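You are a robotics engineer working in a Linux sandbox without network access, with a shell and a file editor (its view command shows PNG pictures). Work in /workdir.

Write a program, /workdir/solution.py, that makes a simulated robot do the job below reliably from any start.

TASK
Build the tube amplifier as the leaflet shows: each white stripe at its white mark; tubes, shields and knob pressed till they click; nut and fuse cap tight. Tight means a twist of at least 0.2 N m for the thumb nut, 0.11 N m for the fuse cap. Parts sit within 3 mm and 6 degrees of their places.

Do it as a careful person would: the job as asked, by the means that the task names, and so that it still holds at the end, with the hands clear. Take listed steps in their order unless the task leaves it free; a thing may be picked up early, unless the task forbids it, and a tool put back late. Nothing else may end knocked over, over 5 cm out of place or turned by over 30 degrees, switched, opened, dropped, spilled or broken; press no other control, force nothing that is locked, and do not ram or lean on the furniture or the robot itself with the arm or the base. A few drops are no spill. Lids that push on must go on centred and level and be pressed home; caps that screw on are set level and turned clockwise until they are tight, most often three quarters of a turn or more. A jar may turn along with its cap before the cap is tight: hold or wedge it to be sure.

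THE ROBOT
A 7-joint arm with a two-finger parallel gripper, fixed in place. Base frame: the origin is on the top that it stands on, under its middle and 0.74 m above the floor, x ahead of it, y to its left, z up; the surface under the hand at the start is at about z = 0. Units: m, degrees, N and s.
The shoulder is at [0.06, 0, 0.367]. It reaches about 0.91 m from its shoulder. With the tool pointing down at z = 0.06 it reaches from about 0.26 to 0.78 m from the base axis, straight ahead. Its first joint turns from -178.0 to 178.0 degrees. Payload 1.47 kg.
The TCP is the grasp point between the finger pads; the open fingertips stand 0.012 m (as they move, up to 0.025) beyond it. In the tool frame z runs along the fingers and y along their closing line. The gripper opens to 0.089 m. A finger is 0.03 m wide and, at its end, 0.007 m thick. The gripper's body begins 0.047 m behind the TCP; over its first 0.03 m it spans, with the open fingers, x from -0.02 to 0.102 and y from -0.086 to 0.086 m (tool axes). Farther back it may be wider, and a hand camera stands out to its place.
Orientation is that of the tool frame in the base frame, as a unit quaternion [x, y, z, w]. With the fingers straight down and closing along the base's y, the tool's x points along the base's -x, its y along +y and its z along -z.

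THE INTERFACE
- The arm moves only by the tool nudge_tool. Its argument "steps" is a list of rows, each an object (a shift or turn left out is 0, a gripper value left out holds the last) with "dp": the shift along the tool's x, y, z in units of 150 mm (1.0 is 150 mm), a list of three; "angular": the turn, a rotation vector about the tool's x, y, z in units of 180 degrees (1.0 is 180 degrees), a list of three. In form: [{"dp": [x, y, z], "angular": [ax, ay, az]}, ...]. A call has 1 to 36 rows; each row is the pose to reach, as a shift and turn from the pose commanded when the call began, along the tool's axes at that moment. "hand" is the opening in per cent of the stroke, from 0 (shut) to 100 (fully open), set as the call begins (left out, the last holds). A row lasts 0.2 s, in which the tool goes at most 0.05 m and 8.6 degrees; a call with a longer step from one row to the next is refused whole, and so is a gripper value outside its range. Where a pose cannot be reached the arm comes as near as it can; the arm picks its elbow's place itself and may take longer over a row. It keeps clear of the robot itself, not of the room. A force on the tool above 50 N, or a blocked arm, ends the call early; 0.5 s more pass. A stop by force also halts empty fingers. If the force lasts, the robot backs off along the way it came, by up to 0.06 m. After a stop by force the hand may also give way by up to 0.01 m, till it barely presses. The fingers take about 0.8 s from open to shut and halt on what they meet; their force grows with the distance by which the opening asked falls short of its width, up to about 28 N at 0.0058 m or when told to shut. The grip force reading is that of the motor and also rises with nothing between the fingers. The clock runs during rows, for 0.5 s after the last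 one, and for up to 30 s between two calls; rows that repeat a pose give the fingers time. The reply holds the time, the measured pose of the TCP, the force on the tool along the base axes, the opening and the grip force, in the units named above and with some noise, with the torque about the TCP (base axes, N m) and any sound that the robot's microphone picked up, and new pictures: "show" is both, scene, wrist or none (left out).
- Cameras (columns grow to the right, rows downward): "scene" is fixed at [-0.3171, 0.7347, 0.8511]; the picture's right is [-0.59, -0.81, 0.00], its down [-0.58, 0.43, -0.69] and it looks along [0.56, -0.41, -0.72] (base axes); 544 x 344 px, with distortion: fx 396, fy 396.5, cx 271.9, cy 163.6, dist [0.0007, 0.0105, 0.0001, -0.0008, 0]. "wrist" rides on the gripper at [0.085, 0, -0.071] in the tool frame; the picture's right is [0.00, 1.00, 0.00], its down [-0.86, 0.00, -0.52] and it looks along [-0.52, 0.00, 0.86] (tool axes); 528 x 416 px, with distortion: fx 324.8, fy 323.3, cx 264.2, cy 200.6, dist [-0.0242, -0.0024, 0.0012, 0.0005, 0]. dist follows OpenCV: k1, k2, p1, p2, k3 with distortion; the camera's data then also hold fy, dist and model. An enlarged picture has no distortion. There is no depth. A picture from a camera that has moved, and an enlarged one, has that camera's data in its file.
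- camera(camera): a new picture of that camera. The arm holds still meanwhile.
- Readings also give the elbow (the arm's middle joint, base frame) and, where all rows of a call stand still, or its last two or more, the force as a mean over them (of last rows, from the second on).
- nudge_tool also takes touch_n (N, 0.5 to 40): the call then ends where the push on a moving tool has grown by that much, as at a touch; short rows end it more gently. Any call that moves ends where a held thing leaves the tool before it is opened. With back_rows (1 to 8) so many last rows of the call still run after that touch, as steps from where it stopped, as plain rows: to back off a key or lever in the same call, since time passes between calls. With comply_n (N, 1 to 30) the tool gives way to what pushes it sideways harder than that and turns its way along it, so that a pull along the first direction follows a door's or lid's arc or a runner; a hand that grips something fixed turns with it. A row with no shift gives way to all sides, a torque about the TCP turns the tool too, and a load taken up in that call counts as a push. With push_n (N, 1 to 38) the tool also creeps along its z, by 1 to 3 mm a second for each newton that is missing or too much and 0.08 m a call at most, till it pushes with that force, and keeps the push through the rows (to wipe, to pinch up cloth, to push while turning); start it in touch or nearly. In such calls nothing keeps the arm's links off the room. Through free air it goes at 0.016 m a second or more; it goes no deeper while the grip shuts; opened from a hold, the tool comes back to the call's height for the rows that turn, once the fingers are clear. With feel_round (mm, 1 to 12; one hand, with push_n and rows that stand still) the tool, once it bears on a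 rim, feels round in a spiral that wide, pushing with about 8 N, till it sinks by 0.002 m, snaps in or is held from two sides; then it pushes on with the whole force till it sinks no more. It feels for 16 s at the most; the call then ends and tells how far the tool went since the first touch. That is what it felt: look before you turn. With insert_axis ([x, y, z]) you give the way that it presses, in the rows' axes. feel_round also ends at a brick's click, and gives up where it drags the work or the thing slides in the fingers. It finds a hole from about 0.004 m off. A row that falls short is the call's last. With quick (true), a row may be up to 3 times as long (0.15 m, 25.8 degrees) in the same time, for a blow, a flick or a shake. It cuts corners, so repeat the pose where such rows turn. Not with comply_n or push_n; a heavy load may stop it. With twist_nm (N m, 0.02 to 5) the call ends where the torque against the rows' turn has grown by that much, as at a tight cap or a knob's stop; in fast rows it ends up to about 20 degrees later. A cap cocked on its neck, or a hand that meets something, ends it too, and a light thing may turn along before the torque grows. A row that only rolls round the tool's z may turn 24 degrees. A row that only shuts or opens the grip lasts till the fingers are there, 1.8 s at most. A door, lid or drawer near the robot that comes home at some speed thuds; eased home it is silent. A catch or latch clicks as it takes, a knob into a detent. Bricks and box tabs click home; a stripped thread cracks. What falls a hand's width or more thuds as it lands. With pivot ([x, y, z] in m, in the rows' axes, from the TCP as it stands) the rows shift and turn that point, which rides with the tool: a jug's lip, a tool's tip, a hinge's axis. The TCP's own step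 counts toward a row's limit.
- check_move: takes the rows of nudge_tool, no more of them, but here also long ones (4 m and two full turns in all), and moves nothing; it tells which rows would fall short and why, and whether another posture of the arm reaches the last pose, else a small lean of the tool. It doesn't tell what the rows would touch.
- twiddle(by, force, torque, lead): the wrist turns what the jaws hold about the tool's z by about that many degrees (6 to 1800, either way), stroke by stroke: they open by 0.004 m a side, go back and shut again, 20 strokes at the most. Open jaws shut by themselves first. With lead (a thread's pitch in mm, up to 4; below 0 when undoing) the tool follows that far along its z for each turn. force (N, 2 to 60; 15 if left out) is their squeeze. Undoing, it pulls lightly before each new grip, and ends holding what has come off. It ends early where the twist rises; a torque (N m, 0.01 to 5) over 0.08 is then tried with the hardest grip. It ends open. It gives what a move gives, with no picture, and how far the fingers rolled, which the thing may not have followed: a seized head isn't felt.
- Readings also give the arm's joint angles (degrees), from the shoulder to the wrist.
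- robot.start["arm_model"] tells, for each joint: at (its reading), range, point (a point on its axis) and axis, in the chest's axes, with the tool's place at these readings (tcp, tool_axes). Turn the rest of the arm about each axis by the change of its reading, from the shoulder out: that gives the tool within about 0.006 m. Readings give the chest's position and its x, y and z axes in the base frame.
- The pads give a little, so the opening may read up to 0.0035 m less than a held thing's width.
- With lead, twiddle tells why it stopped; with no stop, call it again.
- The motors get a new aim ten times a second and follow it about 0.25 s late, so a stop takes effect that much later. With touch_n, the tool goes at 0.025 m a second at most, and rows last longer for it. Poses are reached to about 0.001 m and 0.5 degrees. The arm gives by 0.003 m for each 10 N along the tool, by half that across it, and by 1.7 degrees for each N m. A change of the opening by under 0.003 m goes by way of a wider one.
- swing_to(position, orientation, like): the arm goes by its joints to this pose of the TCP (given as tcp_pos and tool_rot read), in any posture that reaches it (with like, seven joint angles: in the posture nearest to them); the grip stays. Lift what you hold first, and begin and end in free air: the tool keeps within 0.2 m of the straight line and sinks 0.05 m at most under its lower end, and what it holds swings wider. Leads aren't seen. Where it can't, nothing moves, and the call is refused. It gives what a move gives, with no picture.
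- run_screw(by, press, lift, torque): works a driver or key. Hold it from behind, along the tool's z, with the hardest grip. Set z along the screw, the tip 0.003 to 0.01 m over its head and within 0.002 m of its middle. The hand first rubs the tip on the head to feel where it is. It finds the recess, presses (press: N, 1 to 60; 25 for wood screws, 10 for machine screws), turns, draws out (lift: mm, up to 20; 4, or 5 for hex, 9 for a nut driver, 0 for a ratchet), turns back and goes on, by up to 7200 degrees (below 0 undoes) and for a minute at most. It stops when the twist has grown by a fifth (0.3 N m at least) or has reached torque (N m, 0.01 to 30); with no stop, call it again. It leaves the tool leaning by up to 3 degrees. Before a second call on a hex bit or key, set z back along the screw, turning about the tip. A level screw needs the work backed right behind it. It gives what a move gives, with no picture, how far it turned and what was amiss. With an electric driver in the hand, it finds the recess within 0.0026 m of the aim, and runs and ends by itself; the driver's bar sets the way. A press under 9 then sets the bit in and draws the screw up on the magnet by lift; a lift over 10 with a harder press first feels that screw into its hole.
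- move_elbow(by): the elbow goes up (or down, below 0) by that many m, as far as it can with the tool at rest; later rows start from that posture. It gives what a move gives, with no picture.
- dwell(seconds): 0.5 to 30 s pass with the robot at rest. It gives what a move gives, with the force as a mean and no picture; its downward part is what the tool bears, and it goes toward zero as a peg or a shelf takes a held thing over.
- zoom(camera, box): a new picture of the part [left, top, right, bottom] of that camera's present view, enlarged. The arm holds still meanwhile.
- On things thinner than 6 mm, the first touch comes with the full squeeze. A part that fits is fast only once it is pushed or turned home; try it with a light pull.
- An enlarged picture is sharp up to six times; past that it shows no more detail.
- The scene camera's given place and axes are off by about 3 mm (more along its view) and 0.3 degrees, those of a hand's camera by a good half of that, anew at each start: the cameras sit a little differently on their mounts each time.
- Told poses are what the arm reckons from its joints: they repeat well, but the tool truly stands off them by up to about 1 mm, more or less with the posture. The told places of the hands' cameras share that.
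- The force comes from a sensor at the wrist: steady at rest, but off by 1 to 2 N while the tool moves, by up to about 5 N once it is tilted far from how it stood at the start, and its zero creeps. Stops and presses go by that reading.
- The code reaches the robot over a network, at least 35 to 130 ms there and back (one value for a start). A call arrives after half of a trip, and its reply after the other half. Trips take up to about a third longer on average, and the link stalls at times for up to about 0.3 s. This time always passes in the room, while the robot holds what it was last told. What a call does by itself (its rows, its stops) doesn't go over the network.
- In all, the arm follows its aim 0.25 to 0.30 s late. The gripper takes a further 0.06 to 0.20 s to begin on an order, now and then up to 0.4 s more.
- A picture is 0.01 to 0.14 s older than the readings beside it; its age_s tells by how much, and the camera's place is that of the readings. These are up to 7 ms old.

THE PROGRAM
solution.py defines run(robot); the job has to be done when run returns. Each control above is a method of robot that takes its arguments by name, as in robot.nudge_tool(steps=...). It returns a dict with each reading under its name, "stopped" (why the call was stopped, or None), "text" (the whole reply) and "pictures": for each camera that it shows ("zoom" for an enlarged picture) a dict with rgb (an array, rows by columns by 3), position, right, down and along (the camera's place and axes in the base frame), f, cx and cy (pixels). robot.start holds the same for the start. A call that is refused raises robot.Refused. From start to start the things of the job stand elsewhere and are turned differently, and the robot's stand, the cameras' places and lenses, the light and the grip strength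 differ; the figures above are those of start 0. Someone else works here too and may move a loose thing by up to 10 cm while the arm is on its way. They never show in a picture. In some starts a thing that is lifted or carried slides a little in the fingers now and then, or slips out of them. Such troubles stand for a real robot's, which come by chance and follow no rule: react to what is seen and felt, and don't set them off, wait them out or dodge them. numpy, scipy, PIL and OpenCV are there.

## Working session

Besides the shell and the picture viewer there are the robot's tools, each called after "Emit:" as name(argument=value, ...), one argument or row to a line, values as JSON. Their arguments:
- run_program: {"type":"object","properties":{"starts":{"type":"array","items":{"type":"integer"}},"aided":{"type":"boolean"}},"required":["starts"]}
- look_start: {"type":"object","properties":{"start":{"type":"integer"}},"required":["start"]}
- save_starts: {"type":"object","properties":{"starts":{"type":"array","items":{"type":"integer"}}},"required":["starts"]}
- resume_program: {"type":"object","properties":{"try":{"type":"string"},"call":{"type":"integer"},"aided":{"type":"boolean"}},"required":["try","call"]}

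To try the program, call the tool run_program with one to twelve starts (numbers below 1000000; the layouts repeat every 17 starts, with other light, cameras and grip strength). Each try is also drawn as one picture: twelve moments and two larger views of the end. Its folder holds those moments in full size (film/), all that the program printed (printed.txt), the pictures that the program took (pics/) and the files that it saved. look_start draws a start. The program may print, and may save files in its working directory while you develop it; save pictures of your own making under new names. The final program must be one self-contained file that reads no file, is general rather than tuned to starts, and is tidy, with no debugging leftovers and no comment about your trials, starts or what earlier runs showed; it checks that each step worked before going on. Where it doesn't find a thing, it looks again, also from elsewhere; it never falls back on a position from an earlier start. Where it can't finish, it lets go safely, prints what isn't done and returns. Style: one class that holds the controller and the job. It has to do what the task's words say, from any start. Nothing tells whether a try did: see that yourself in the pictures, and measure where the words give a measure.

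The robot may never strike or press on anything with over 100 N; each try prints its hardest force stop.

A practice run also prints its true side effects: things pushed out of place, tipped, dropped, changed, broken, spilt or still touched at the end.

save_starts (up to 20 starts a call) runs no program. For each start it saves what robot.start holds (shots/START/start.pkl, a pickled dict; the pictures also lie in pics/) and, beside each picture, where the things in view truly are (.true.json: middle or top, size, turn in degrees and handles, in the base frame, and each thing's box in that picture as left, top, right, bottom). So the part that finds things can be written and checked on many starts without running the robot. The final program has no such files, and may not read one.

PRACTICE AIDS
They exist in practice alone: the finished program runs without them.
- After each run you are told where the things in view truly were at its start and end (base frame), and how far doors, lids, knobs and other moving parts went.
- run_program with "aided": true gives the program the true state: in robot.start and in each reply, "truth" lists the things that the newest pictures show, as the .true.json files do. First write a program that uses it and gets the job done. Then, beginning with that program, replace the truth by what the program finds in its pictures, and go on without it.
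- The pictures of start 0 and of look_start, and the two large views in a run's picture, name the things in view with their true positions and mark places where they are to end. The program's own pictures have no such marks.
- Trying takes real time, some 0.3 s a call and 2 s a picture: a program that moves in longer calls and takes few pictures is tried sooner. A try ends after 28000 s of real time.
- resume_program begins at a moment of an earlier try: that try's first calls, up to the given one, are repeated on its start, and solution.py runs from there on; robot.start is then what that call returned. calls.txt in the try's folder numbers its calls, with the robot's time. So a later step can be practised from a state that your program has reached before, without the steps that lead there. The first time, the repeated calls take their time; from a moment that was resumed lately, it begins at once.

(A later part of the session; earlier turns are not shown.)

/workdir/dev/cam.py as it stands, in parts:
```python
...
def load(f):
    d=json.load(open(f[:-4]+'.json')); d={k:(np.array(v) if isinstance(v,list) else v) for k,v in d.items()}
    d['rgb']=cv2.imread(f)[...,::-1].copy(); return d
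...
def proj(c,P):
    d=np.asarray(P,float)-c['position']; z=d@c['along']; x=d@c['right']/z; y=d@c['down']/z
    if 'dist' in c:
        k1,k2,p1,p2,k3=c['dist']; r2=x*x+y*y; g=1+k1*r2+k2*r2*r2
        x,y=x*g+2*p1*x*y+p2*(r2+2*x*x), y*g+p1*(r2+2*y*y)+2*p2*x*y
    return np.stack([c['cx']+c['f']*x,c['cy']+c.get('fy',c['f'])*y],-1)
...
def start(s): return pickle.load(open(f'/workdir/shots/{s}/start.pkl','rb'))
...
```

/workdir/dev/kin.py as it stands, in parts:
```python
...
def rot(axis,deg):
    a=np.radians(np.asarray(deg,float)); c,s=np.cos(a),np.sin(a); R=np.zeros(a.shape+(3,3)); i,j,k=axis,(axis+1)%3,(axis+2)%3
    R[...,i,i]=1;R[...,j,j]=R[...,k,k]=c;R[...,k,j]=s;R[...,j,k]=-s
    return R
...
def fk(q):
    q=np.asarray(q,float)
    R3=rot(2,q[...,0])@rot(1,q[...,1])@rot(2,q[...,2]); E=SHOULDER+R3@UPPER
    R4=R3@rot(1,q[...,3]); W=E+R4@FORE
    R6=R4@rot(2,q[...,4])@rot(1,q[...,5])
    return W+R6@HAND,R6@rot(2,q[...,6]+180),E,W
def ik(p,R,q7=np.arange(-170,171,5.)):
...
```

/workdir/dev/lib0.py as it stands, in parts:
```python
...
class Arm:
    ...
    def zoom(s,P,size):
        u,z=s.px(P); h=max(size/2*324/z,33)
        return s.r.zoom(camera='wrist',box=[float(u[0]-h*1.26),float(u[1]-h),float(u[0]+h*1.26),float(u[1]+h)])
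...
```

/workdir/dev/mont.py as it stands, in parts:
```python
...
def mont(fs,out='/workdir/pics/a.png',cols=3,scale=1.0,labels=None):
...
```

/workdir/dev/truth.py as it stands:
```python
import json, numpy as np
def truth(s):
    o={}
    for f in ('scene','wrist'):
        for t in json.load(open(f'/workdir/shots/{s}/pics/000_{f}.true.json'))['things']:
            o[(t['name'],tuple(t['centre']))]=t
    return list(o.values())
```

View /workdir/pics/a.png

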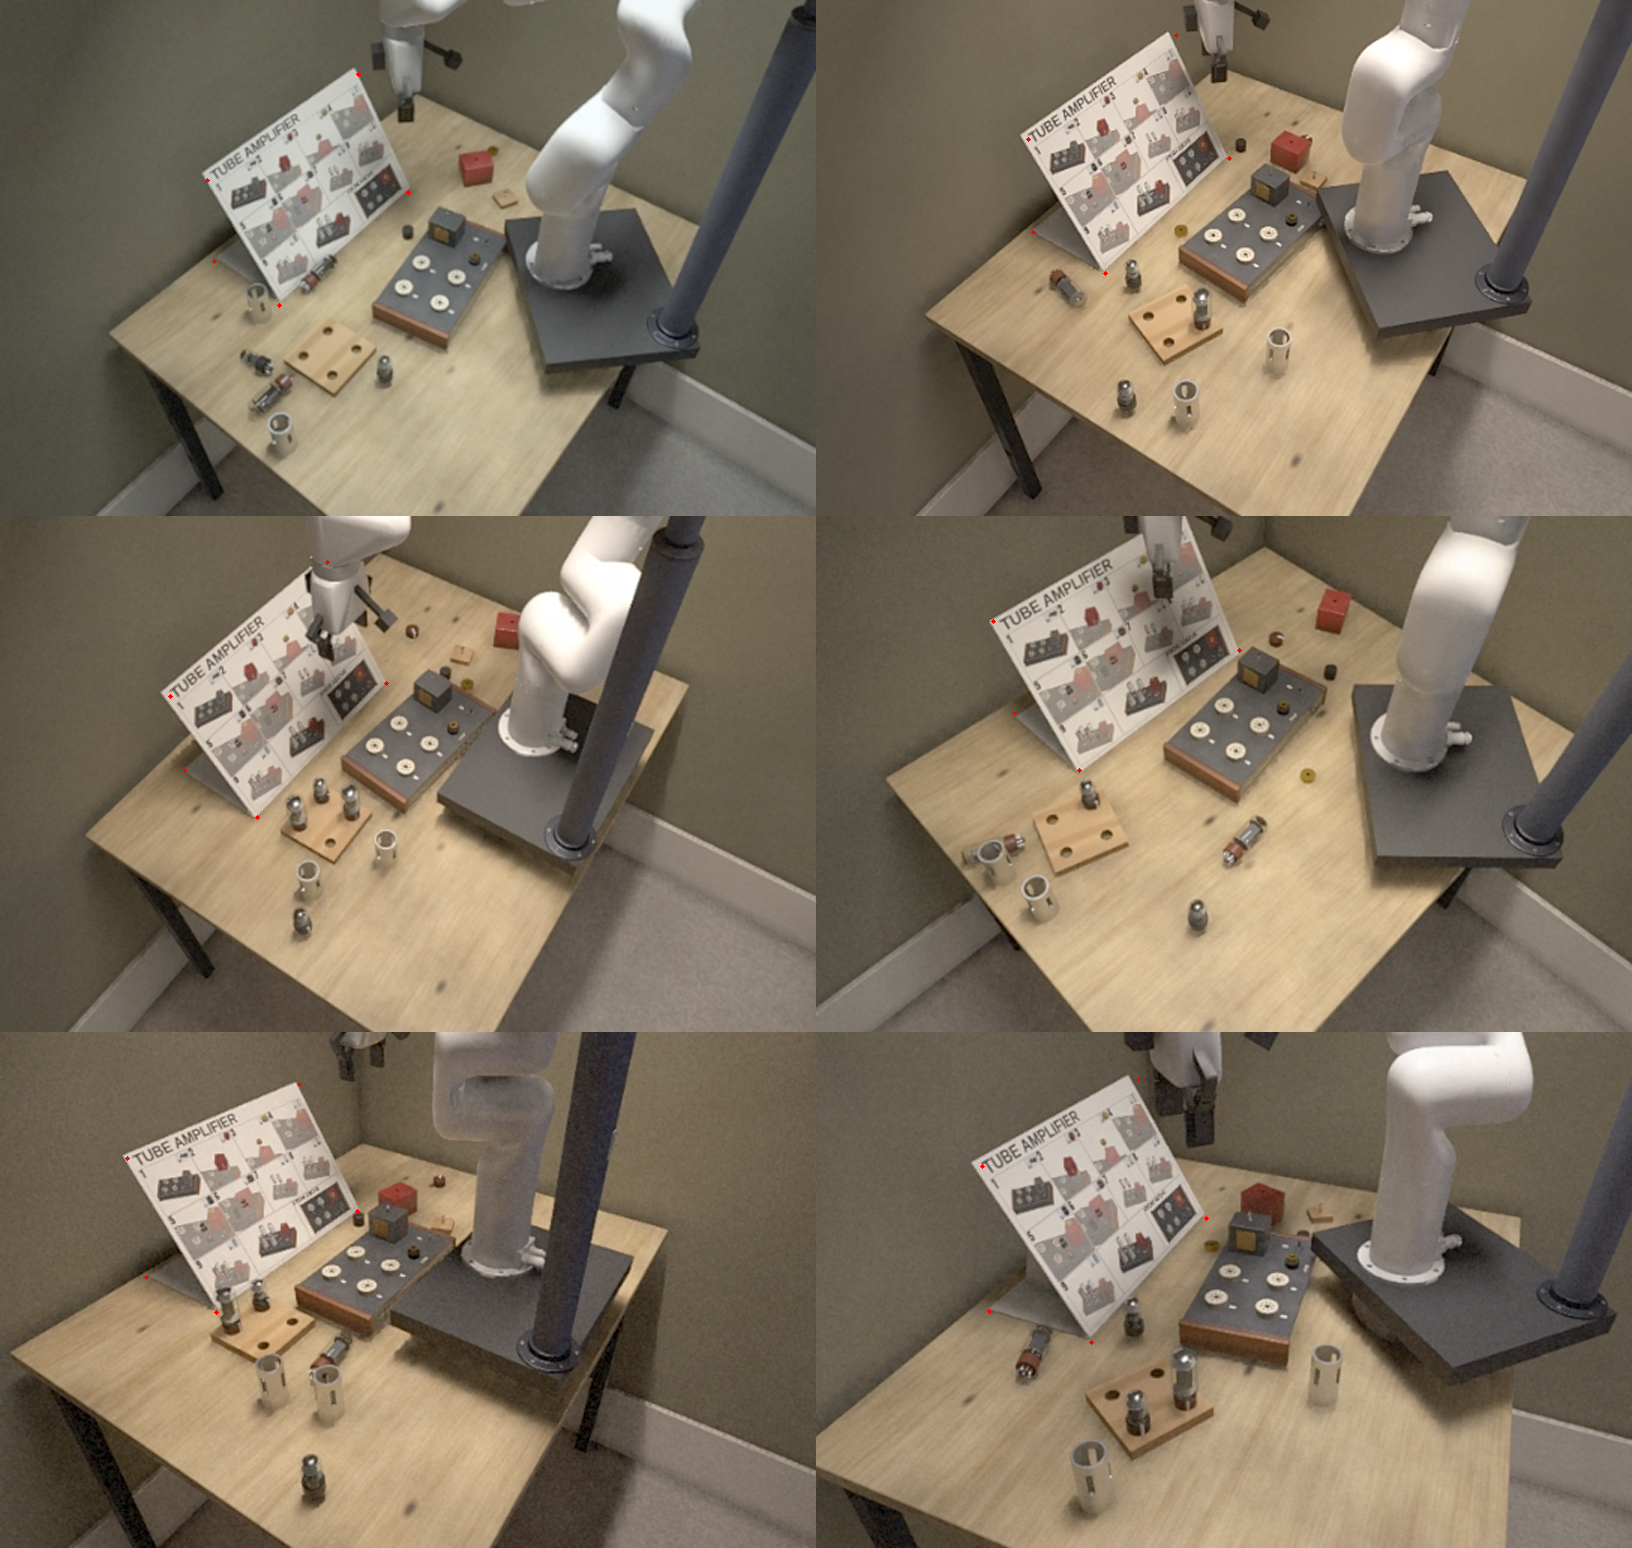

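```bash
cd /workdir; ls runs/004_start12/pics/*.png | wc -l; ls runs/004_start12/pics/*.png | xargs -n1 basename | tr '\n' ' '; python3 - <<'E'
import sys,glob; sys.path.insert(0,'dev')
import mont as M; M.GAM=.7
fs=sorted(glob.glob('runs/004_start12/pics/*zoom.png'))
print(len(fs))
M.mont(fs[-16:],cols=4,scale=0.8)
E
```

```text
42
000_scene.png 000_wrist.png 006_wrist.png 007_zoom.png 008_zoom.png 009_zoom.png 014_wrist.png 015_zoom.png 016_zoom.png 017_zoom.png 022_wrist.png 023_zoom.png 024_zoom.png 025_zoom.png 030_wrist.png 031_zoom.png 032_zoom.png 033_zoom.png 037_wrist.png 038_zoom.png 039_zoom.png 040_zoom.png 045_wrist.png 046_zoom.png 047_zoom.png 048_zoom.png 053_wrist.png 054_zoom.png 055_zoom.png 060_wrist.png 061_zoom.png 062_zoom.png 066_wrist.png 067_zoom.png 072_wrist.png 073_zoom.png 078_wrist.png 079_zoom.png 084_wrist.png 085_zoom.png 090_wrist.png 091_zoom.png 27
```

View /workdir/pics/a.png

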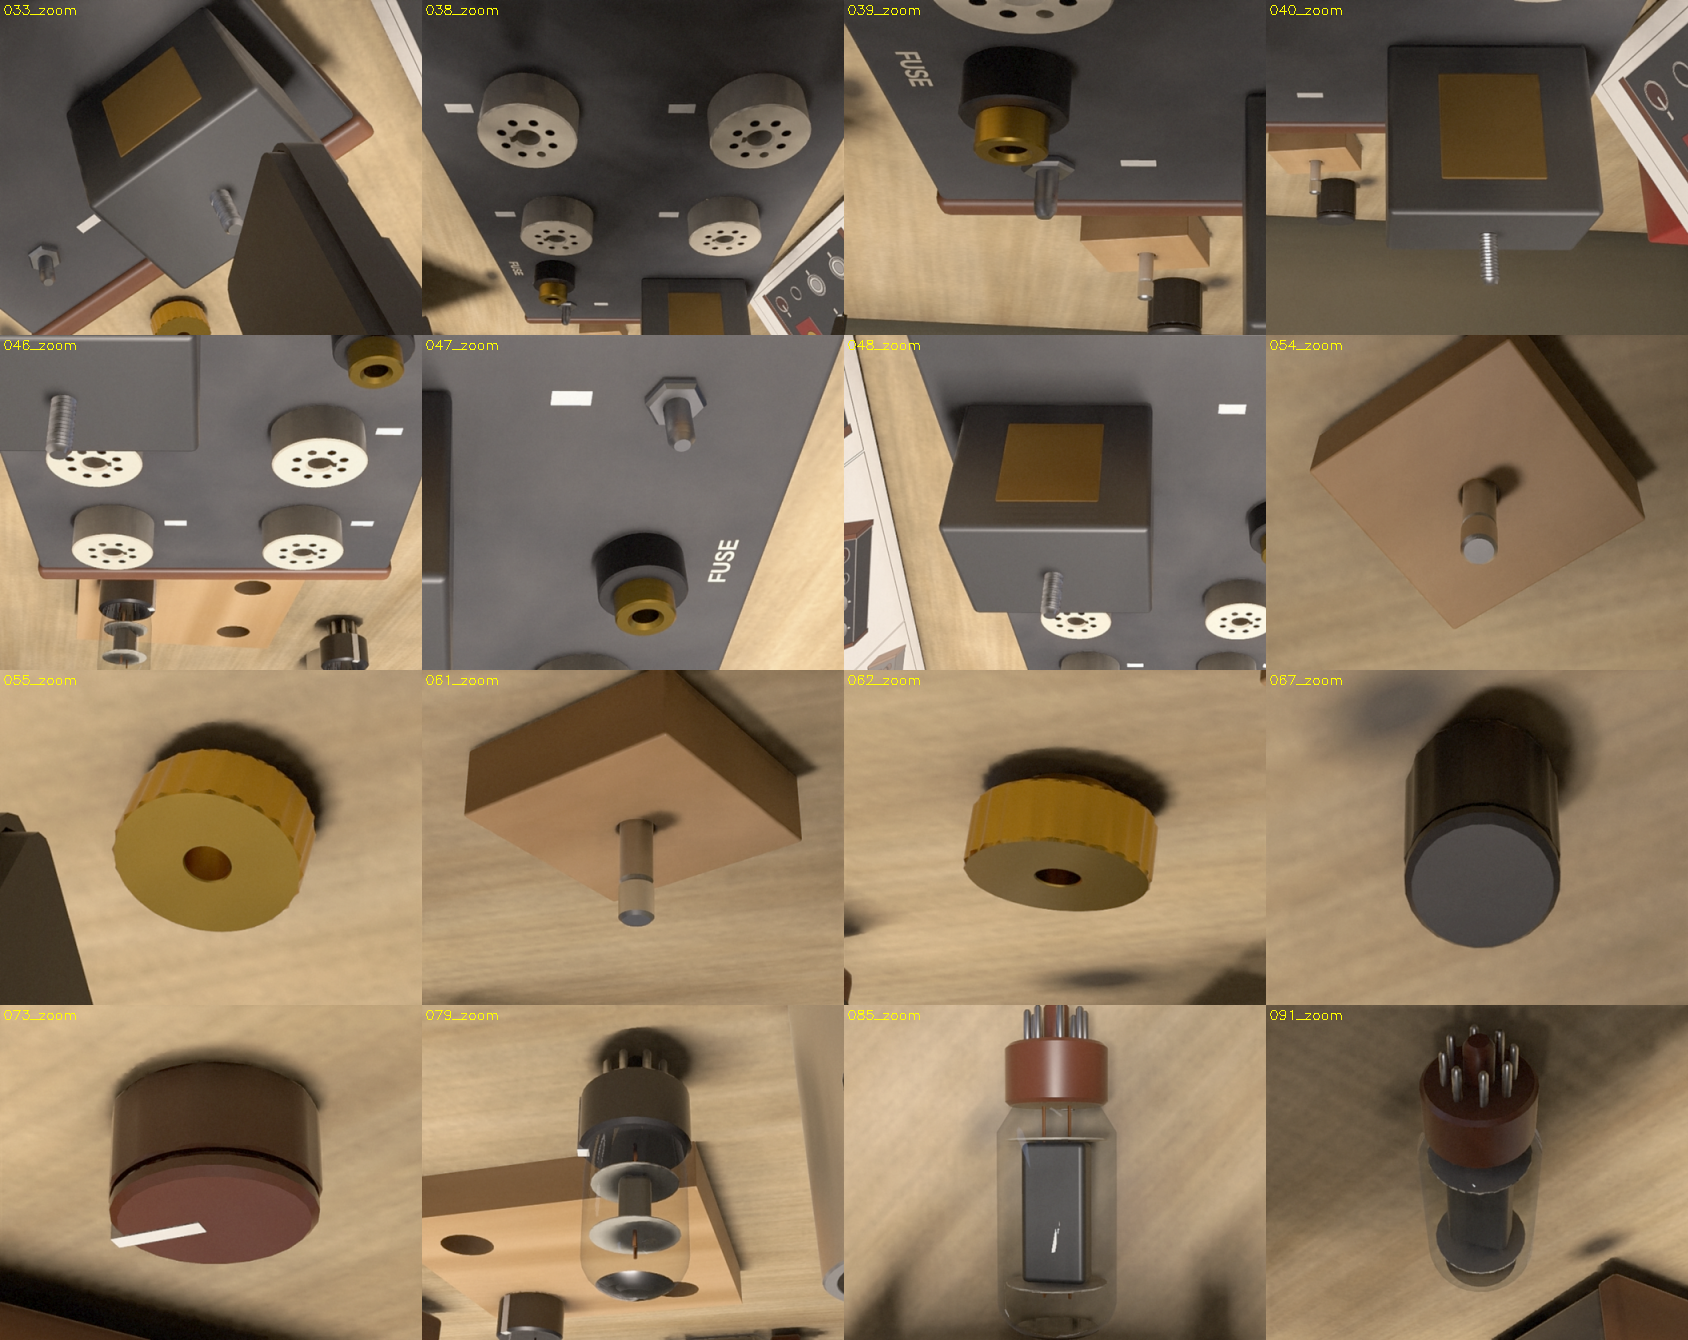

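```bash
cd /workdir; grep -h -i -A3 "short\|reach" runs/008_start3/printed.txt | cut -c1-420 | head -24; grep -n "check_move" -B3 -A6 dev/e2.py | head -60
```

```text
(no output)
```

```bash
cd /workdir; cat > dev/t2.py <<'E'
import sys; sys.path.insert(0,'dev')
from truth import truth
from cam import *; from kin import rot
from mont import mont
from scipy import ndimage as ndi
ims=[]; out={}
for k in range(17):
    c=start(k)['pictures']['scene']; T=truth(k); C=[t for t in T if 'chassis' in t['name']][0]
    rgb=cv2.GaussianBlur(c['rgb'].astype(np.float32),(0,0),1)
    warm=rgb[...,0]+rgb[...,1]-2*rgb[...,2]
    g=np.arange(-.7,.7,.004); X,Y=np.meshgrid(g,g); best=None
    for a in np.arange(-30,31,1.):
        R=rot(2,C['yaw']+a); P=np.stack([X,Y,0*X],-1)@R.T+[*C['centre'][:2],0]
        u=proj(c,P).astype(np.float32)
        m=cv2.remap(warm,u[...,0],u[...,1],cv2.INTER_LINEAR,borderValue=np.nan)
        gx=np.nan_to_num(m[:,:-2]-m[:,2:]).clip(-30,30); gy=np.nan_to_num(m[:-2]-m[2:]).clip(-30,30)
        px=gx.sum(0); py=gy.sum(1); gg=g[1:-1]
        s=[(px*(gg>.2)).max(),(-px*(gg<-.2)).max(),(py*(gg>.2)).max(),(-py*(gg<-.2)).max()]
        e=[gg[(px*(gg>.2)).argmax()],gg[(-px*(gg<-.2)).argmax()],gg[(py*(gg>.2)).argmax()],gg[(-py*(gg<-.2)).argmax()]]
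        if best is None or sum(s)>best[0]: best=(sum(s),a,e,s)
    _,a,e,s=best; R=rot(2,C['yaw']+a); corner=R@[e[0],e[2],0]+[*C['centre'][:2],0]
    rel=lambda p:(R.T@(np.array([p[0],p[1],0])-corner))[:2].round(3)
    L=[t for t in T if 'leaflet' in t['name']]
    sm=max(rel(t['centre'])[0] for t in T); sb=max(rel(t['centre'])[1] for t in T if 'leaflet' not in t['name'])
    print(k,C['yaw']+a,np.round([e[0]-e[1],e[2]-e[3]],3),np.round(s),'chassis',rel(C['centre']),'robot',rel([.06,0]),'leaf',rel(L[0]['centre']) if L else None,sm,sb)
    out[k]=(corner,C['yaw']+a)
pickle.dump(out,open('dev/tables.pkl','wb'))
E
python3 dev/t2.py
```

```text
0 -90.0 [0.984 0.604] [3059. 4867. 2635. 4498.] chassis [-0.468 -0.228] robot [-0.284 -0.401] leaf [-0.493  0.084] -0.045 -0.004
1 -135.0 [0.916 0.82 ] [1489. 5357. 1531. 4272.] chassis [-0.436 -0.436] robot [-0.258 -0.637] leaf [-0.527 -0.192] -0.113 -0.217
2 -135.0 [0.84  0.808] [2685. 4055. 2431. 2832.] chassis [-0.324 -0.42 ] robot [-0.281 -0.619] leaf [-0.405 -0.115] -0.111 -0.261
3 -135.0 [0.976 0.816] [3460. 5134. 2955. 4906.] chassis [-0.484 -0.42 ] robot [-0.418 -0.635] leaf [-0.503 -0.122] -0.158 -0.19
4 -90.0 [0.98  0.824] [3115. 4922. 2161. 4952.] chassis [-0.464 -0.42 ] robot [-0.379 -0.615] leaf [-0.563 -0.159] -0.095 -0.228
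5 -135.0 [0.964 0.808] [3412. 4498. 2756. 3670.] chassis [-0.424 -0.36 ] robot [-0.306 -0.617] leaf [-0.502 -0.115] -0.075 -0.231
6 -135.0 [0.972 0.82 ] [2685. 3812. 2672. 3305.] chassis [-0.436 -0.424] robot [-0.317 -0.638] leaf [-0.459 -0.19 ] -0.079 -0.22
7 -90.0 [0.98 0.82] [2553. 4623. 2238. 5107.] chassis [-0.496 -0.4  ] robot [-0.436 -0.61 ] leaf [-0.516 -0.111] -0.1 -0.241
8 -134.0 [0.988 0.824] [3120. 5074. 2569. 2606.] chassis [-0.464 -0.46 ] robot [-0.334 -0.645] leaf None -0.133 -0.188
9 -135.0 [0.988 0.824] [1894. 2010. 1950. 2660.] chassis [-0.476 -0.428] robot [-0.431 -0.637] leaf [-0.452 -0.132] -0.206 -0.178
10 180.0 [1.012 0.832] [1438. 5900. 1722. 3231.] chassis [-0.5   -0.456] robot [-0.533 -0.694] leaf None -0.196 -0.209
11 -90.0 [0.98  0.604] [1694. 5427. 2946. 3509.] chassis [-0.464 -0.22 ] robot [-0.277 -0.399] leaf None -0.187 0.004
12 -135.0 [0.968 0.816] [2800. 4542. 2638. 3419.] chassis [-0.484 -0.344] robot [-0.313 -0.575] leaf [-0.512 -0.112] -0.087 -0.109
13 -135.0 [0.988 0.82 ] [2771. 4284. 2396. 2737.] chassis [-0.496 -0.444] robot [-0.387 -0.635] leaf [-0.524 -0.119] -0.093 -0.209
14 -135.0 [0.988 0.832] [3219. 5527. 2476. 3650.] chassis [-0.504 -0.392] robot [-0.392 -0.653] leaf [-0.532 -0.143] -0.104 -0.232
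15 -45.0 [0.968 0.816] [2334. 3473. 2768. 3343.] chassis [-0.456 -0.376] robot [-0.525 -0.635] leaf [-0.453 -0.121] -0.147 -0.232
16 -90.0 [0.972 0.816] [1954. 4435. 2692. 6596.] chassis [-0.52  -0.408] robot [-0.225 -0.565] leaf None -0.06 -0.269
```

```bash
cd /workdir; cat > dev/t3.py <<'E'
import sys; sys.path.insert(0,'dev')
from cam import *; from kin import rot
from mont import mont
tb=pickle.load(open('dev/tables.pkl','rb')); ims=[]
for k in (3,4,5,7):
    c=start(k)['pictures']['scene']; corner,yaw=tb[k]
    im=cv2.resize(c['rgb'][...,::-1],None,fx=1.5,fy=1.5,interpolation=cv2.INTER_CUBIC)
    im=(255*(im/255.)**.45).astype(np.uint8)
    for gap,col in ((0,(0,0,255)),(.05,(0,255,0))):
        for P in ([[-1.6+t,gap,-.74] for t in np.arange(0,.9,.05)],[[gap,-1.5+t,-.74] for t in np.arange(0,.9,.05)],[[gap,gap,z] for z in np.arange(0,.4,.03)]):
            for p in proj(c,np.array(P)@rot(2,yaw).T+corner)*1.5+.25: cv2.circle(im,tuple(np.round(p).astype(int)),1,col,-1)
    ims.append(im)
mont(ims,cols=2)
E
python3 dev/t3.py; grep -l check_move dev/*.py runs/*/solution.py; grep -h -i "short" runs/00[5-8]*/printed.txt | cut -c1-500 | head -8
```

```text
runs/002_start0/solution.py
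runs/005_start3/solution.py
runs/005_start4/solution.py
runs/006_start10/solution.py
runs/007_start3/solution.py
     would fall short: row 7 (row 7: joint 2, 4 at its end (1 is at the shoulder); short by 0.032 m and 0.0 degrees; no clear posture reaches the last pose from here; it does with the tool turned by [0.0, 15.0, 0.0] degrees about the base axes)
     would fall short: row 1, 2, 3 (row 1: joint 2, 4 at its end (1 is at the shoulder); short by 0.029 m and 0.0 degrees; no clear posture reaches the last pose from here; it does with the tool turned by [0.0, 30.0, 0.0] degrees about the base axes)
     would fall short: row 1 (row 1: the arm would meet the robot's body; short by 0.006 m and 0.0 degrees; no clear posture reaches the last pose from here; it does with the tool turned by [0.0, 15.0, 0.0] degrees about the base axes)
     would fall short: row 1, 2 (row 1: the arm would meet the robot's body; short by 0.035 m and 0.0 degrees; no clear posture reaches the last pose from here; it does with the tool turned by [0.0, 30.0, 0.0] degrees about the base axes)
     would fall short: row 3 (row 3: the arm would meet the robot's body; short by 0.006 m and 0.0 degrees; no clear posture reaches the last pose from here; it does with the tool turned by [0.0, 15.0, 0.0] degrees about the base axes)
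     would fall short: row 1, 2 (row 1: the arm would meet the robot's body; short by 0.02 m and 0.0 degrees; no clear posture reaches the last pose from here; it does with the tool turned by [0.0, 30.0, 0.0] degrees about the base axes)
     would fall short: row 1, 2 (row 1: the arm would meet the robot's body; short by 0.007 m and 0.0 degrees; another posture of the arm reaches the last pose)
     would fall short: row 1, 2 (row 1: the arm would meet the robot's body; short by 0.007 m and 0.0 degrees; another posture of the arm reaches the last pose)
```

View /workdir/pics/a.png

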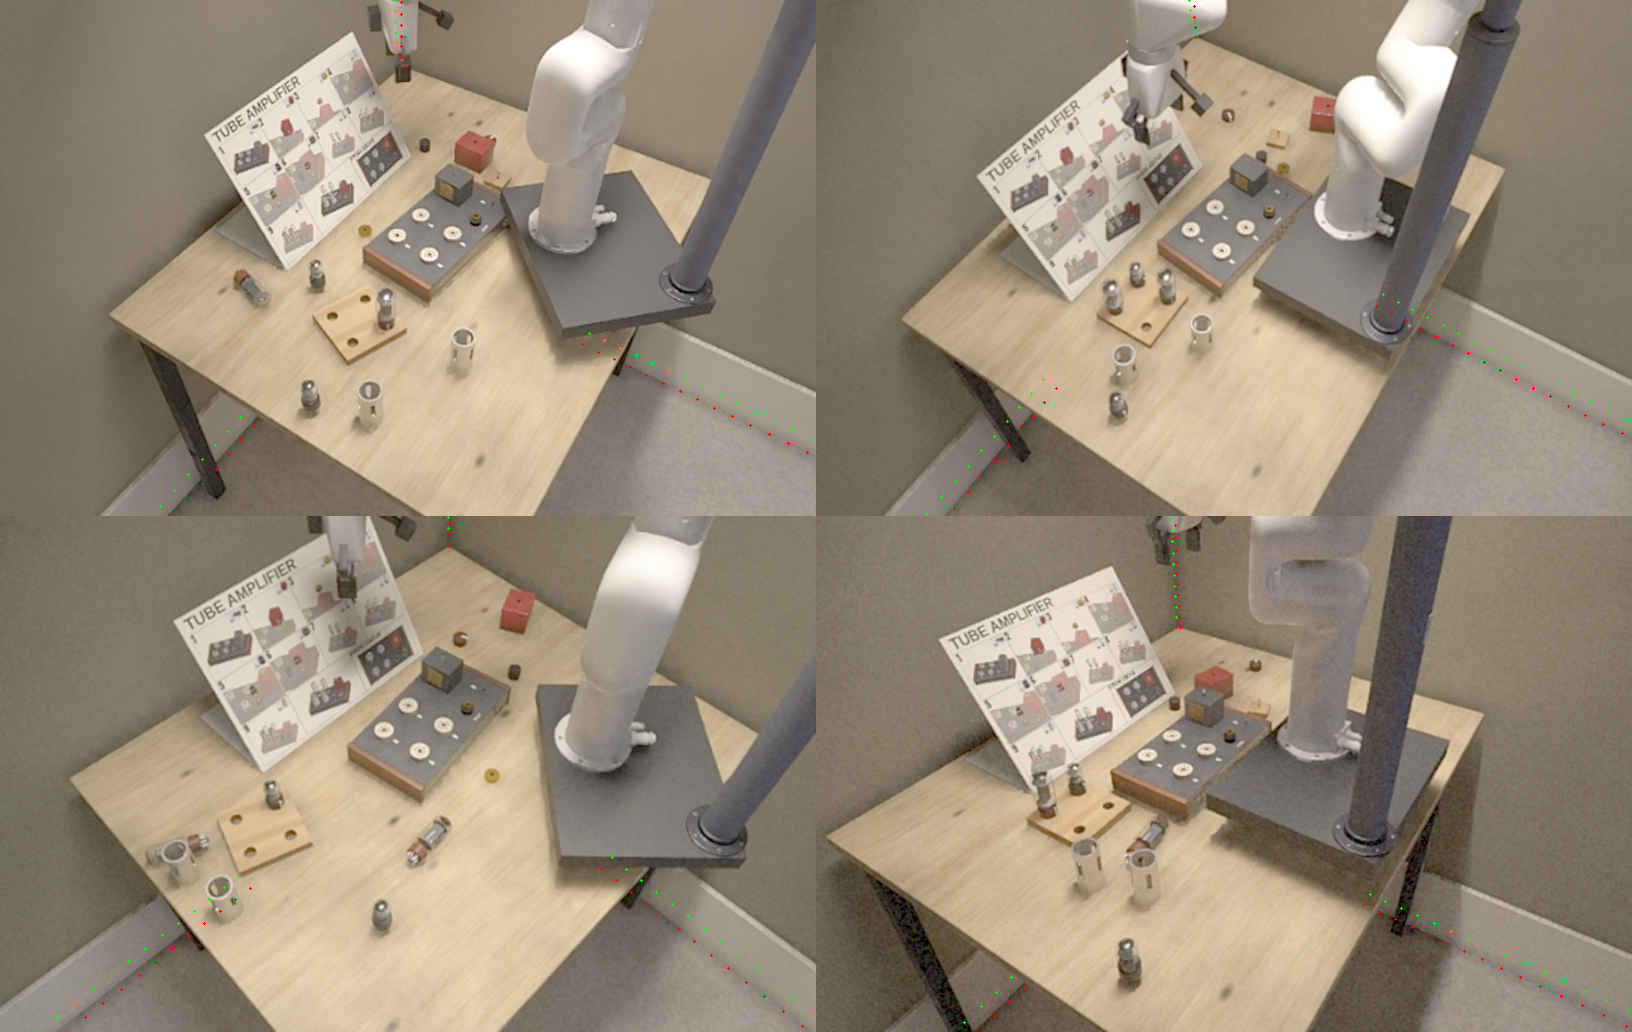

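```bash
mkdir -p /workdir/src; cd /workdir; cat > src/a_geometry.py <<'E'
"""Build the tube amplifier: cover, thumb nut, fuse, fuse cap, knob, tubes and shields.

Things are found by fitting their edges to the pictures. Grasps and routes are chosen with a
sphere model of the arm. Poses are 4 x 4 frames; lengths are in metres, angles in degrees.
A part's frame lies at its foot, with z along its axis and x toward its white stripe.
"""
import itertools
from types import SimpleNamespace as Record

import cv2
import numpy as np
from scipy.spatial.transform import Rotation

SHOULDER = np.array([.06, 0, .367])
UP = np.array([0, 0, 1.])
STROKE = .089
TABLE = (.98, .82)

# width: between the pads; tips: fingertip height over the foot; mounts: places on the deck;
# mouth and home: height of the foot where it first meets its mount, and when seated;
# repeat: the turn after which the part fits again (0: any).
PARTS = {
    'cover': Record(width=.056, depth=.070, height=.058, tips=.030, repeat=180,
                    mounts=[(.0837, .036)], mouth=.104, home=.050),
    'thumb nut': Record(width=.027, height=.014, tips=.003, repeat=0, tight=.2,
                        mounts=[(.0837, .036)], mouth=.119, home=.108),
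    'fuse': Record(width=.006, height=.032, tips=.020, repeat=0,
                   mounts=[(.0477, -.0458)], mouth=.068, home=.052),
    'fuse cap': Record(width=.026, height=.025, tips=.009, repeat=0, tight=.11,
                       mounts=[(.0477, -.0458)], mouth=.0696, home=.0625),
    'knob': Record(width=.031, height=.018, tips=.004, repeat=360, mark=90,
                   mounts=[(.106, -.0455)], mouth=.064, home=.053),
    'tall tube': Record(width=.036, height=.101, tips=.056, repeat=360, mark=-90,
                        mounts=[(-.014, .042), (-.0865, .042)], mouth=.063, home=.0515),
    'short tube': Record(width=.031, height=.073, tips=.038, repeat=360, mark=-90,
                         mounts=[(-.014, -.036), (-.0865, -.036)], mouth=.063, home=.0515),
    'shield': Record(width=.039, height=.078, tips=.048, repeat=0,
                     mounts=[(-.014, -.036), (-.0865, -.036)], mouth=.1245, home=.050),
}


# ---------------------------------------------------------------- frames

def turn(axis, degrees):
    """A turn about 'x', 'y' or 'z'. An array of angles gives a stack of frames."""
    angle = np.radians(degrees)
    frame = np.zeros(np.shape(angle) + (4, 4)) + np.eye(4)
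    i, j = {'x': (1, 2), 'y': (2, 0), 'z': (0, 1)}[axis]
    frame[..., i, i] = frame[..., j, j] = np.cos(angle)
    frame[..., j, i], frame[..., i, j] = np.sin(angle), -np.sin(angle)
    return frame


def shift(x=0, y=0, z=0):
    offset = np.stack(np.broadcast_arrays(x, y, z), -1)
    frame = np.zeros(offset.shape[:-1] + (4, 4)) + np.eye(4)
    frame[..., :3, 3] = offset
    return frame


def spin(vector):
    """The frame of a rotation vector in radians."""
    frame = np.zeros(np.shape(vector)[:-1] + (4, 4)) + np.eye(4)
    frame[..., :3, :3] = Rotation.from_rotvec(vector).as_matrix()
    return frame


def rotation_vector(frame):
    return Rotation.from_matrix(frame[..., :3, :3]).as_rotvec()


def moved(frame, offset):
    """The frame shifted along the base axes."""
    return shift(*np.moveaxis(np.asarray(offset), -1, 0)) @ frame


def inverse(frame):
    return np.linalg.inv(frame)


def apply(frame, points):
    return np.asarray(points) @ np.swapaxes(frame[..., :3, :3], -1, -2) + frame[..., None, :3, 3]


def length(vectors):
    return np.linalg.norm(vectors, axis=-1)


def unit(vectors):
    return vectors / (length(vectors)[..., None] + 1e-12)


def dot(a, b):
    return (a * b).sum(-1)


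def heading(vectors):
    return np.degrees(np.arctan2(vectors[..., 1], vectors[..., 0]))


def wrap(degrees):
    return (degrees + 180) % 360 - 180


def line(start, goal, count=30):
    """Frames from start to goal along a straight line, turning evenly."""
    share = np.linspace(0, 1, count)[:, None]
    frames = start @ spin(share * rotation_vector(inverse(start) @ goal))
    frames[:, :3, 3] = start[:3, 3] + share * (goal - start)[:3, 3]
    return frames


def arc(start, goal, turns, bulge):
    """Frames from start to goal round the shoulder, with `turns` extra turns of the wrist."""
    def describe(frame):
        bearing = heading(frame[:3, 3] - SHOULDER)
        local = turn('z', -bearing) @ moved(frame, -SHOULDER)
        lean = unit(np.cross(-UP, local[:3, 2])) * np.arccos(np.clip(-local[2, 2], -1, 1))
        return np.array([bearing, local[0, 3], local[2, 3], *lean,
                         heading((spin(-lean) @ local)[:3, 0])])

    first, last = describe(start), describe(goal)
    last[6] = first[6] + wrap(last[6] - first[6]) + 360 * turns
    share = np.linspace(0, 1, 50)
    way = first + share[:, None] * (last - first)
    radius = way[:, 1] + bulge * np.sin(np.pi * share)
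    return moved(turn('z', way[:, 0]) @ shift(radius, 0, way[:, 2]) @ spin(way[:, 3:6])
                 @ turn('z', way[:, 6]) @ turn('x', 180), SHOULDER)


# ---------------------------------------------------------------- solids and the arm's model

def prism(frame, size_x, size_y, low, high, corner=0., margin=.012):
    """An upright solid in `frame`; `margin` is the room that the arm likes to leave round it."""
    return Record(into=inverse(frame @ shift(z=(low + high) / 2)), corner=corner, margin=margin,
                  half=np.array([size_x / 2 - corner, size_y / 2 - corner, (high - low) / 2]))


def cylinder(frame, width, low, high, margin=.012):
    return prism(frame, width, width, low, high, width / 2, margin)


def distance(points, solid):
    """Signed distance of points from a solid."""
    x, y, z = np.moveaxis(np.abs(apply(solid.into, points)) - solid.half, -1, 0)
    flat = np.hypot(np.maximum(x, 0), np.maximum(y, 0)) + np.minimum(np.maximum(x, y), 0)
    flat -= solid.corner
    return np.hypot(np.maximum(flat, 0), np.maximum(z, 0)) + np.minimum(np.maximum(flat, z), 0)


def fingertip(opening):
    """How far the fingertips stand beyond the TCP."""
    return np.sqrt(.055 ** 2 - (opening / 2 - .009) ** 2) - .0299


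def hand_spheres(opening):
    """The hand as rows of x, y, z and radius in the tool frame."""
    tip, inner = fingertip(opening), opening / 2
    spheres = [(-.04, 0, -.095, .018), (-.04, 0, -.122, .018), (.091, 0, -.078, .022),
               (.091, 0, -.097, .022), (.05, 0, -.125, .014), (.07, 0, -.11, .014),
               (0, 0, -.072, .025), (0, 0, -.17, .045), (0, 0, -.21, .045), (0, 0, -.25, .05)]
    for side in (-1, 1):
        for back, thick in ((0, .007), (.01, .008), (.02, .013), (.03, .015), (.04, .018),
                            (.05, .026), (.061, .034)):
            spheres += [(x, side * (inner + thick), tip - back, 0) for x in (-.015, 0, .015)]
        spheres += [(x, side * inner, tip - back, 0) for x in (-.015, .015) for back in (0, .02)]
        spheres += [(0, side * (inner + .031), z, .016) for z in (-.057, -.08)]
        spheres += [(0, side * .03, -.072, .025), (0, side * .016, -.105, .038),
                    (0, side * .016, -.135, .038)]
    return np.array(spheres)


def arm_posture(tools):
    """The elbow-up posture for a stack of tool frames: its strain and the links' spheres."""
    axis = tools[:, :3, 2]
    flange = tools[:, :3, 3] - .247 * axis - SHOULDER
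    upper, fore = np.hypot(.0525, .293), np.hypot(.0775, .3425)
    hinge = unit(np.cross(UP, flange))
    for _ in range(10):
        wrist = flange + .076 * unit(np.cross(hinge, axis))
        side, span = unit(np.cross(UP, wrist)), length(wrist)
        outward = np.cross(side, UP)
        fold = np.arccos(np.clip((span ** 2 - upper ** 2 - fore ** 2) / (2 * upper * fore), -1, 1))
        pitch = (np.arctan2(dot(wrist, outward), wrist[:, 2])
                 - np.arctan2(fore * np.sin(fold), upper + fore * np.cos(fold)))
        slope = (pitch + fold + np.arctan2(.0775, .3425))[:, None]
        forearm = np.sin(slope) * outward + np.cos(slope) * UP
        hinge = unit(hinge + unit(np.cross(forearm, axis) + .2 * side))
    elbow = upper * (np.sin(pitch)[:, None] * outward + np.cos(pitch)[:, None] * UP)
    bend = np.degrees(fold) + 22.9
    twist = np.degrees(np.arccos(np.clip(dot(hinge, side), -1, 1)))
    roll = np.degrees(np.arccos(np.clip(-dot(hinge, tools[:, :3, 1]), -1, 1)))
    strain = (twist / 70) ** 2
    for value, easy, limit in ((bend, 158, 168), (-bend, -65, -40), (twist, 90, 125),
                               (roll, 145, 169), (-length(wrist[:, :2]), -.11, -.06)):
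        share = np.maximum(value - easy, 0) / (limit - easy)
        strain = strain + np.where(share < 1, 3 * share ** 2, np.inf)
    links = [(wrist, .05), ((wrist + flange) / 2, .055), (elbow, .07), (elbow - .06 * side, .06)]
    links += [(wrist - back * forearm - aside * hinge, .045) for back, aside in
              ((0, .055), (.06, .06), (.12, .04), (.18, 0), (.25, 0), (.32, 0))]
    trunk = [(0 * side, .062), (.06 * side, .06), (.3 * elbow + .04 * side, .055),
             (.6 * elbow, .055)]

    def stack(spheres):
        return np.stack([c for c, _ in spheres], 1) + SHOULDER, np.array([r for _, r in spheres])

    return strain, stack(links), stack(trunk)


def risk(tools, spheres, solids):
    """What it costs to hold the tool at each of these frames; infinite where it cannot be."""
    shape, tools = tools.shape[:-2], tools.reshape(-1, 4, 4)
    cost, (links, link_radii), (trunk, trunk_radii) = arm_posture(tools)
    hand = apply(tools, spheres[:, :3])
    big = spheres[:, 3] > 0

    def penalty(gap, margin):
        return np.where(gap > .0015, 6 * np.maximum(1 - gap / margin, 0) ** 2, np.inf)

    gaps = length(hand[:, big, None] - trunk[:, None]) - spheres[big, 3, None] - trunk_radii
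    cost += penalty(gaps.min((1, 2)) - .005, .02)
    for solid in solids:
        near = np.isfinite(cost) & (distance(tools[:, :3, 3], solid) < .35)
        gap = (distance(hand[near], solid) - spheres[:, 3]).min(1, initial=1)
        cost[near] += penalty(gap, solid.margin)
        gap = (distance(links, solid) - link_radii).min(1)
        cost += penalty(gap, .04)
    return cost.reshape(shape)


def grasp_frames(spec, yaws, tilts):
    """Tool frames in a part's frame, with the pads' middle on the part's axis."""
    angle = np.radians(tilts)
    height = spec.tips + .012 * np.abs(np.cos(angle)) + .015 * np.abs(np.sin(angle))
    height = np.minimum(height, spec.tips + .018)
    return (turn('z', yaws)[:, None] @ shift(z=height) @ turn('x', 180) @ turn('y', tilts)
            @ shift(z=.012 - fingertip(spec.width)))


def way_out(tools):
    """The steepest way up that keeps a part between the open pads."""
    closing = tools[..., :3, 1]
    return unit(UP - closing * closing[..., 2:])


def station_risk(tools, spec, solids, rise, play=.014):
    """The cost of coming down to a part, or leaving it, at each of these tool frames."""
    heights = np.array([0, .015, .035, .06, rise]).reshape((-1,) + (1,) * (tools.ndim - 1))
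    apart = risk(moved(tools, heights * way_out(tools)), hand_spheres(spec.width + play), solids)
    return np.maximum(apart.max(0), risk(tools, hand_spheres(spec.width), solids))


STAND = [prism(shift(.0025, .0485), .283, .361, .06, .104, margin=.015),
         cylinder(shift(.06), .14, 0, .115), cylinder(shift(.06), .11, .1, .33, margin=.02),
         cylinder(shift(-.095, .17), .075, .1, 2, margin=.03)]
E
cat > dev/world.py <<'E'
import sys,pickle; sys.path.insert(0,'/workdir/dev'); sys.path.insert(0,'/workdir/src')
from a_geometry import *
from truth import truth
KIND={'transformer cover':'cover','thumb nut':'thumb nut','fuse block':'block','fuse cap':'fuse cap','volume knob':'knob','knob':'knob','tall vacuum tube':'tall tube','short vacuum tube':'short tube','tube shield':'shield'}
E
python3 - <<'E'
import sys; sys.path.insert(0,'/workdir/dev')
from world import *
import kin
print({t['name'] for k in range(17) for t in truth(k)})
print([t for k in range(17) for t in truth(k) if t['name'] not in KIND and t['name'] not in('leaflet','amplifier chassis')][:8])
for r,z in ((.22,.03),(.25,.03),(.3,.03),(.4,.03),(.6,.03),(.2,.1),(.22,.12),(.3,.25),(.7,.08)):
    T=shift(.06+r,0,z)@turn('x',180)
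    s,l,t=arm_posture(T[None]); q=kin.ik(T[:3,3],T[:3,:3],np.array([0.1]))
    q=q[np.abs(q[:,2]).argmin()] if len(q) else None
    print(r,z,s,l[0][0,[0,2]].round(3).tolist(), None if q is None else (q.round(),kin.fk(q)[3].round(3),kin.fk(q)[2].round(3)))
E
```

```text
{'fuse block', 'tube holder', 'fuse', 'fuse cap', 'short vacuum tube', 'transformer cover', 'tall vacuum tube', 'leaflet', 'tube shield', 'amplifier chassis', 'thumb nut', 'amplifier knob'}
[{'name': 'amplifier knob', 'centre': [0.282, -0.012, 0.009], 'size': [0.031, 0.031, 0.018], 'yaw': 125.0, 'tilt': 0, 'foot_top_z': [0.0, 0.018]}, {'name': 'tube holder', 'centre': [0.293, 0.463, 0.009], 'size': [0.124, 0.124, 0.018], 'yaw': -112.0, 'tilt': 0, 'foot_top_z': [0.0, 0.018], 'box': [270, 19, 421, 163]}, {'name': 'amplifier knob', 'centre': [0.193, -0.234, 0.009], 'size': [0.031, 0.031, 0.018], 'yaw': -129.0, 'tilt': 0, 'foot_top_z': [0.0, 0.018]}, {'name': 'tube holder', 'centre': [0.544, 0.127, 0.009], 'size': [0.124, 0.124, 0.018], 'yaw': -133.0, 'tilt': 0, 'foot_top_z': [0.0, 0.018], 'box': [370, 94, 510, 222]}, {'name': 'tube holder', 'centre': [0.474, 0.056, 0.009], 'size': [0.124, 0.124, 0.018], 'yaw': -133.0, 'tilt': 0, 'foot_top_z': [0.0, 0.018], 'box': [269, 18, 421, 173]}, {'name': 'amplifier knob', 'centre': [0.078, -0.385, 0.009], 'size': [0.031, 0.031, 0.018], 'yaw': 118.0, 'tilt': 0, 'foot_top_z': [0.0, 0.018]}, {'name': 'amplifier knob', 'centre': [0.447, -0.181, 0.009], 'size': [0.031, 0.031, 0.018], 'yaw': 53.0, 'tilt': 0, 'foot_top_z': [0.0, 0.018], 'box': [-13, 140, 16, 170]}, {'name': 'tube holder', 'centre': [0.306, 0.335, 0.009], 'size': [0.124, 0.124, 0.018], 'yaw': -89.0, 'tilt': 0, 'foot_top_z': [0.0, 0.018], 'box': [381, -19, 540, 91]}]
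0.22 0.03 [0.61048586] [[0.287, -0.076, 0.277], [0.211, -0.05, 0.619]] (array([  0.,  19.,  -0., 174.,  -0., -13.,   0.]), array([ 0.204, -0.   ,  0.277]), array([0.203, 0.   , 0.628]))
0.25 0.03 [inf] [[0.234, -0.0, 0.277], [0.205, -0.0, 0.627]] (array([  0.,  19.,  -0., 169.,  -0.,  -8.,   0.]), array([ 0.234, -0.   ,  0.277]), array([ 0.205, -0.   ,  0.627]))
0.3 0.03 [0.14537176] [[0.284, -0.0, 0.277], [0.215, -0.0, 0.621]] (array([ -0.,  21.,  -0., 160.,  -0.,  -1.,   0.]), array([ 0.284, -0.   ,  0.277]), array([ 0.215, -0.   ,  0.621]))
0.4 0.03 [4.80543014e-12] [[0.384, 0.0, 0.277], [0.246, 0.0, 0.6]] (array([ -0.,  28.,   0., 141.,  -0.,  10.,   0.]), array([ 0.384, -0.   ,  0.277]), array([ 0.246, -0.   ,  0.6  ]))
0.6 0.03 [3.22707476e-12] [[0.584, 0.0, 0.277], [0.321, 0.0, 0.51]] (array([-0., 51.,  0., 93., -0., 36.,  0.]), array([ 0.584, -0.   ,  0.277]), array([ 0.321, -0.   ,  0.51 ]))
0.2 0.1 [inf] [[0.184, 0.0, 0.347], [0.031, -0.0, 0.663]] None
0.22 0.12 [inf] [[0.204, 0.0, 0.367], [0.011, -0.0, 0.661]] (array([  0., -20.,  -0., 179.,  -0.,  20.,   0.]), array([ 0.204, -0.   ,  0.367]), array([ 0.011, -0.   ,  0.661]))
0.3 0.25 [6.65185303e-12] [[0.284, 0.0, 0.497], [-0.032, -0.0, 0.65]] (array([  0., -28.,  -0., 157.,  -0.,  51.,   0.]), array([ 0.284, -0.   ,  0.497]), array([-0.032, -0.001,  0.65 ]))
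0.7 0.08 [0.58361809] [[0.684, 0.0, 0.327], [0.35, 0.0, 0.435]] (array([-0., 67.,  0., 54., -0., 59.,  0.]), array([ 0.684, -0.   ,  0.327]), array([ 0.35 , -0.   ,  0.435]))
```

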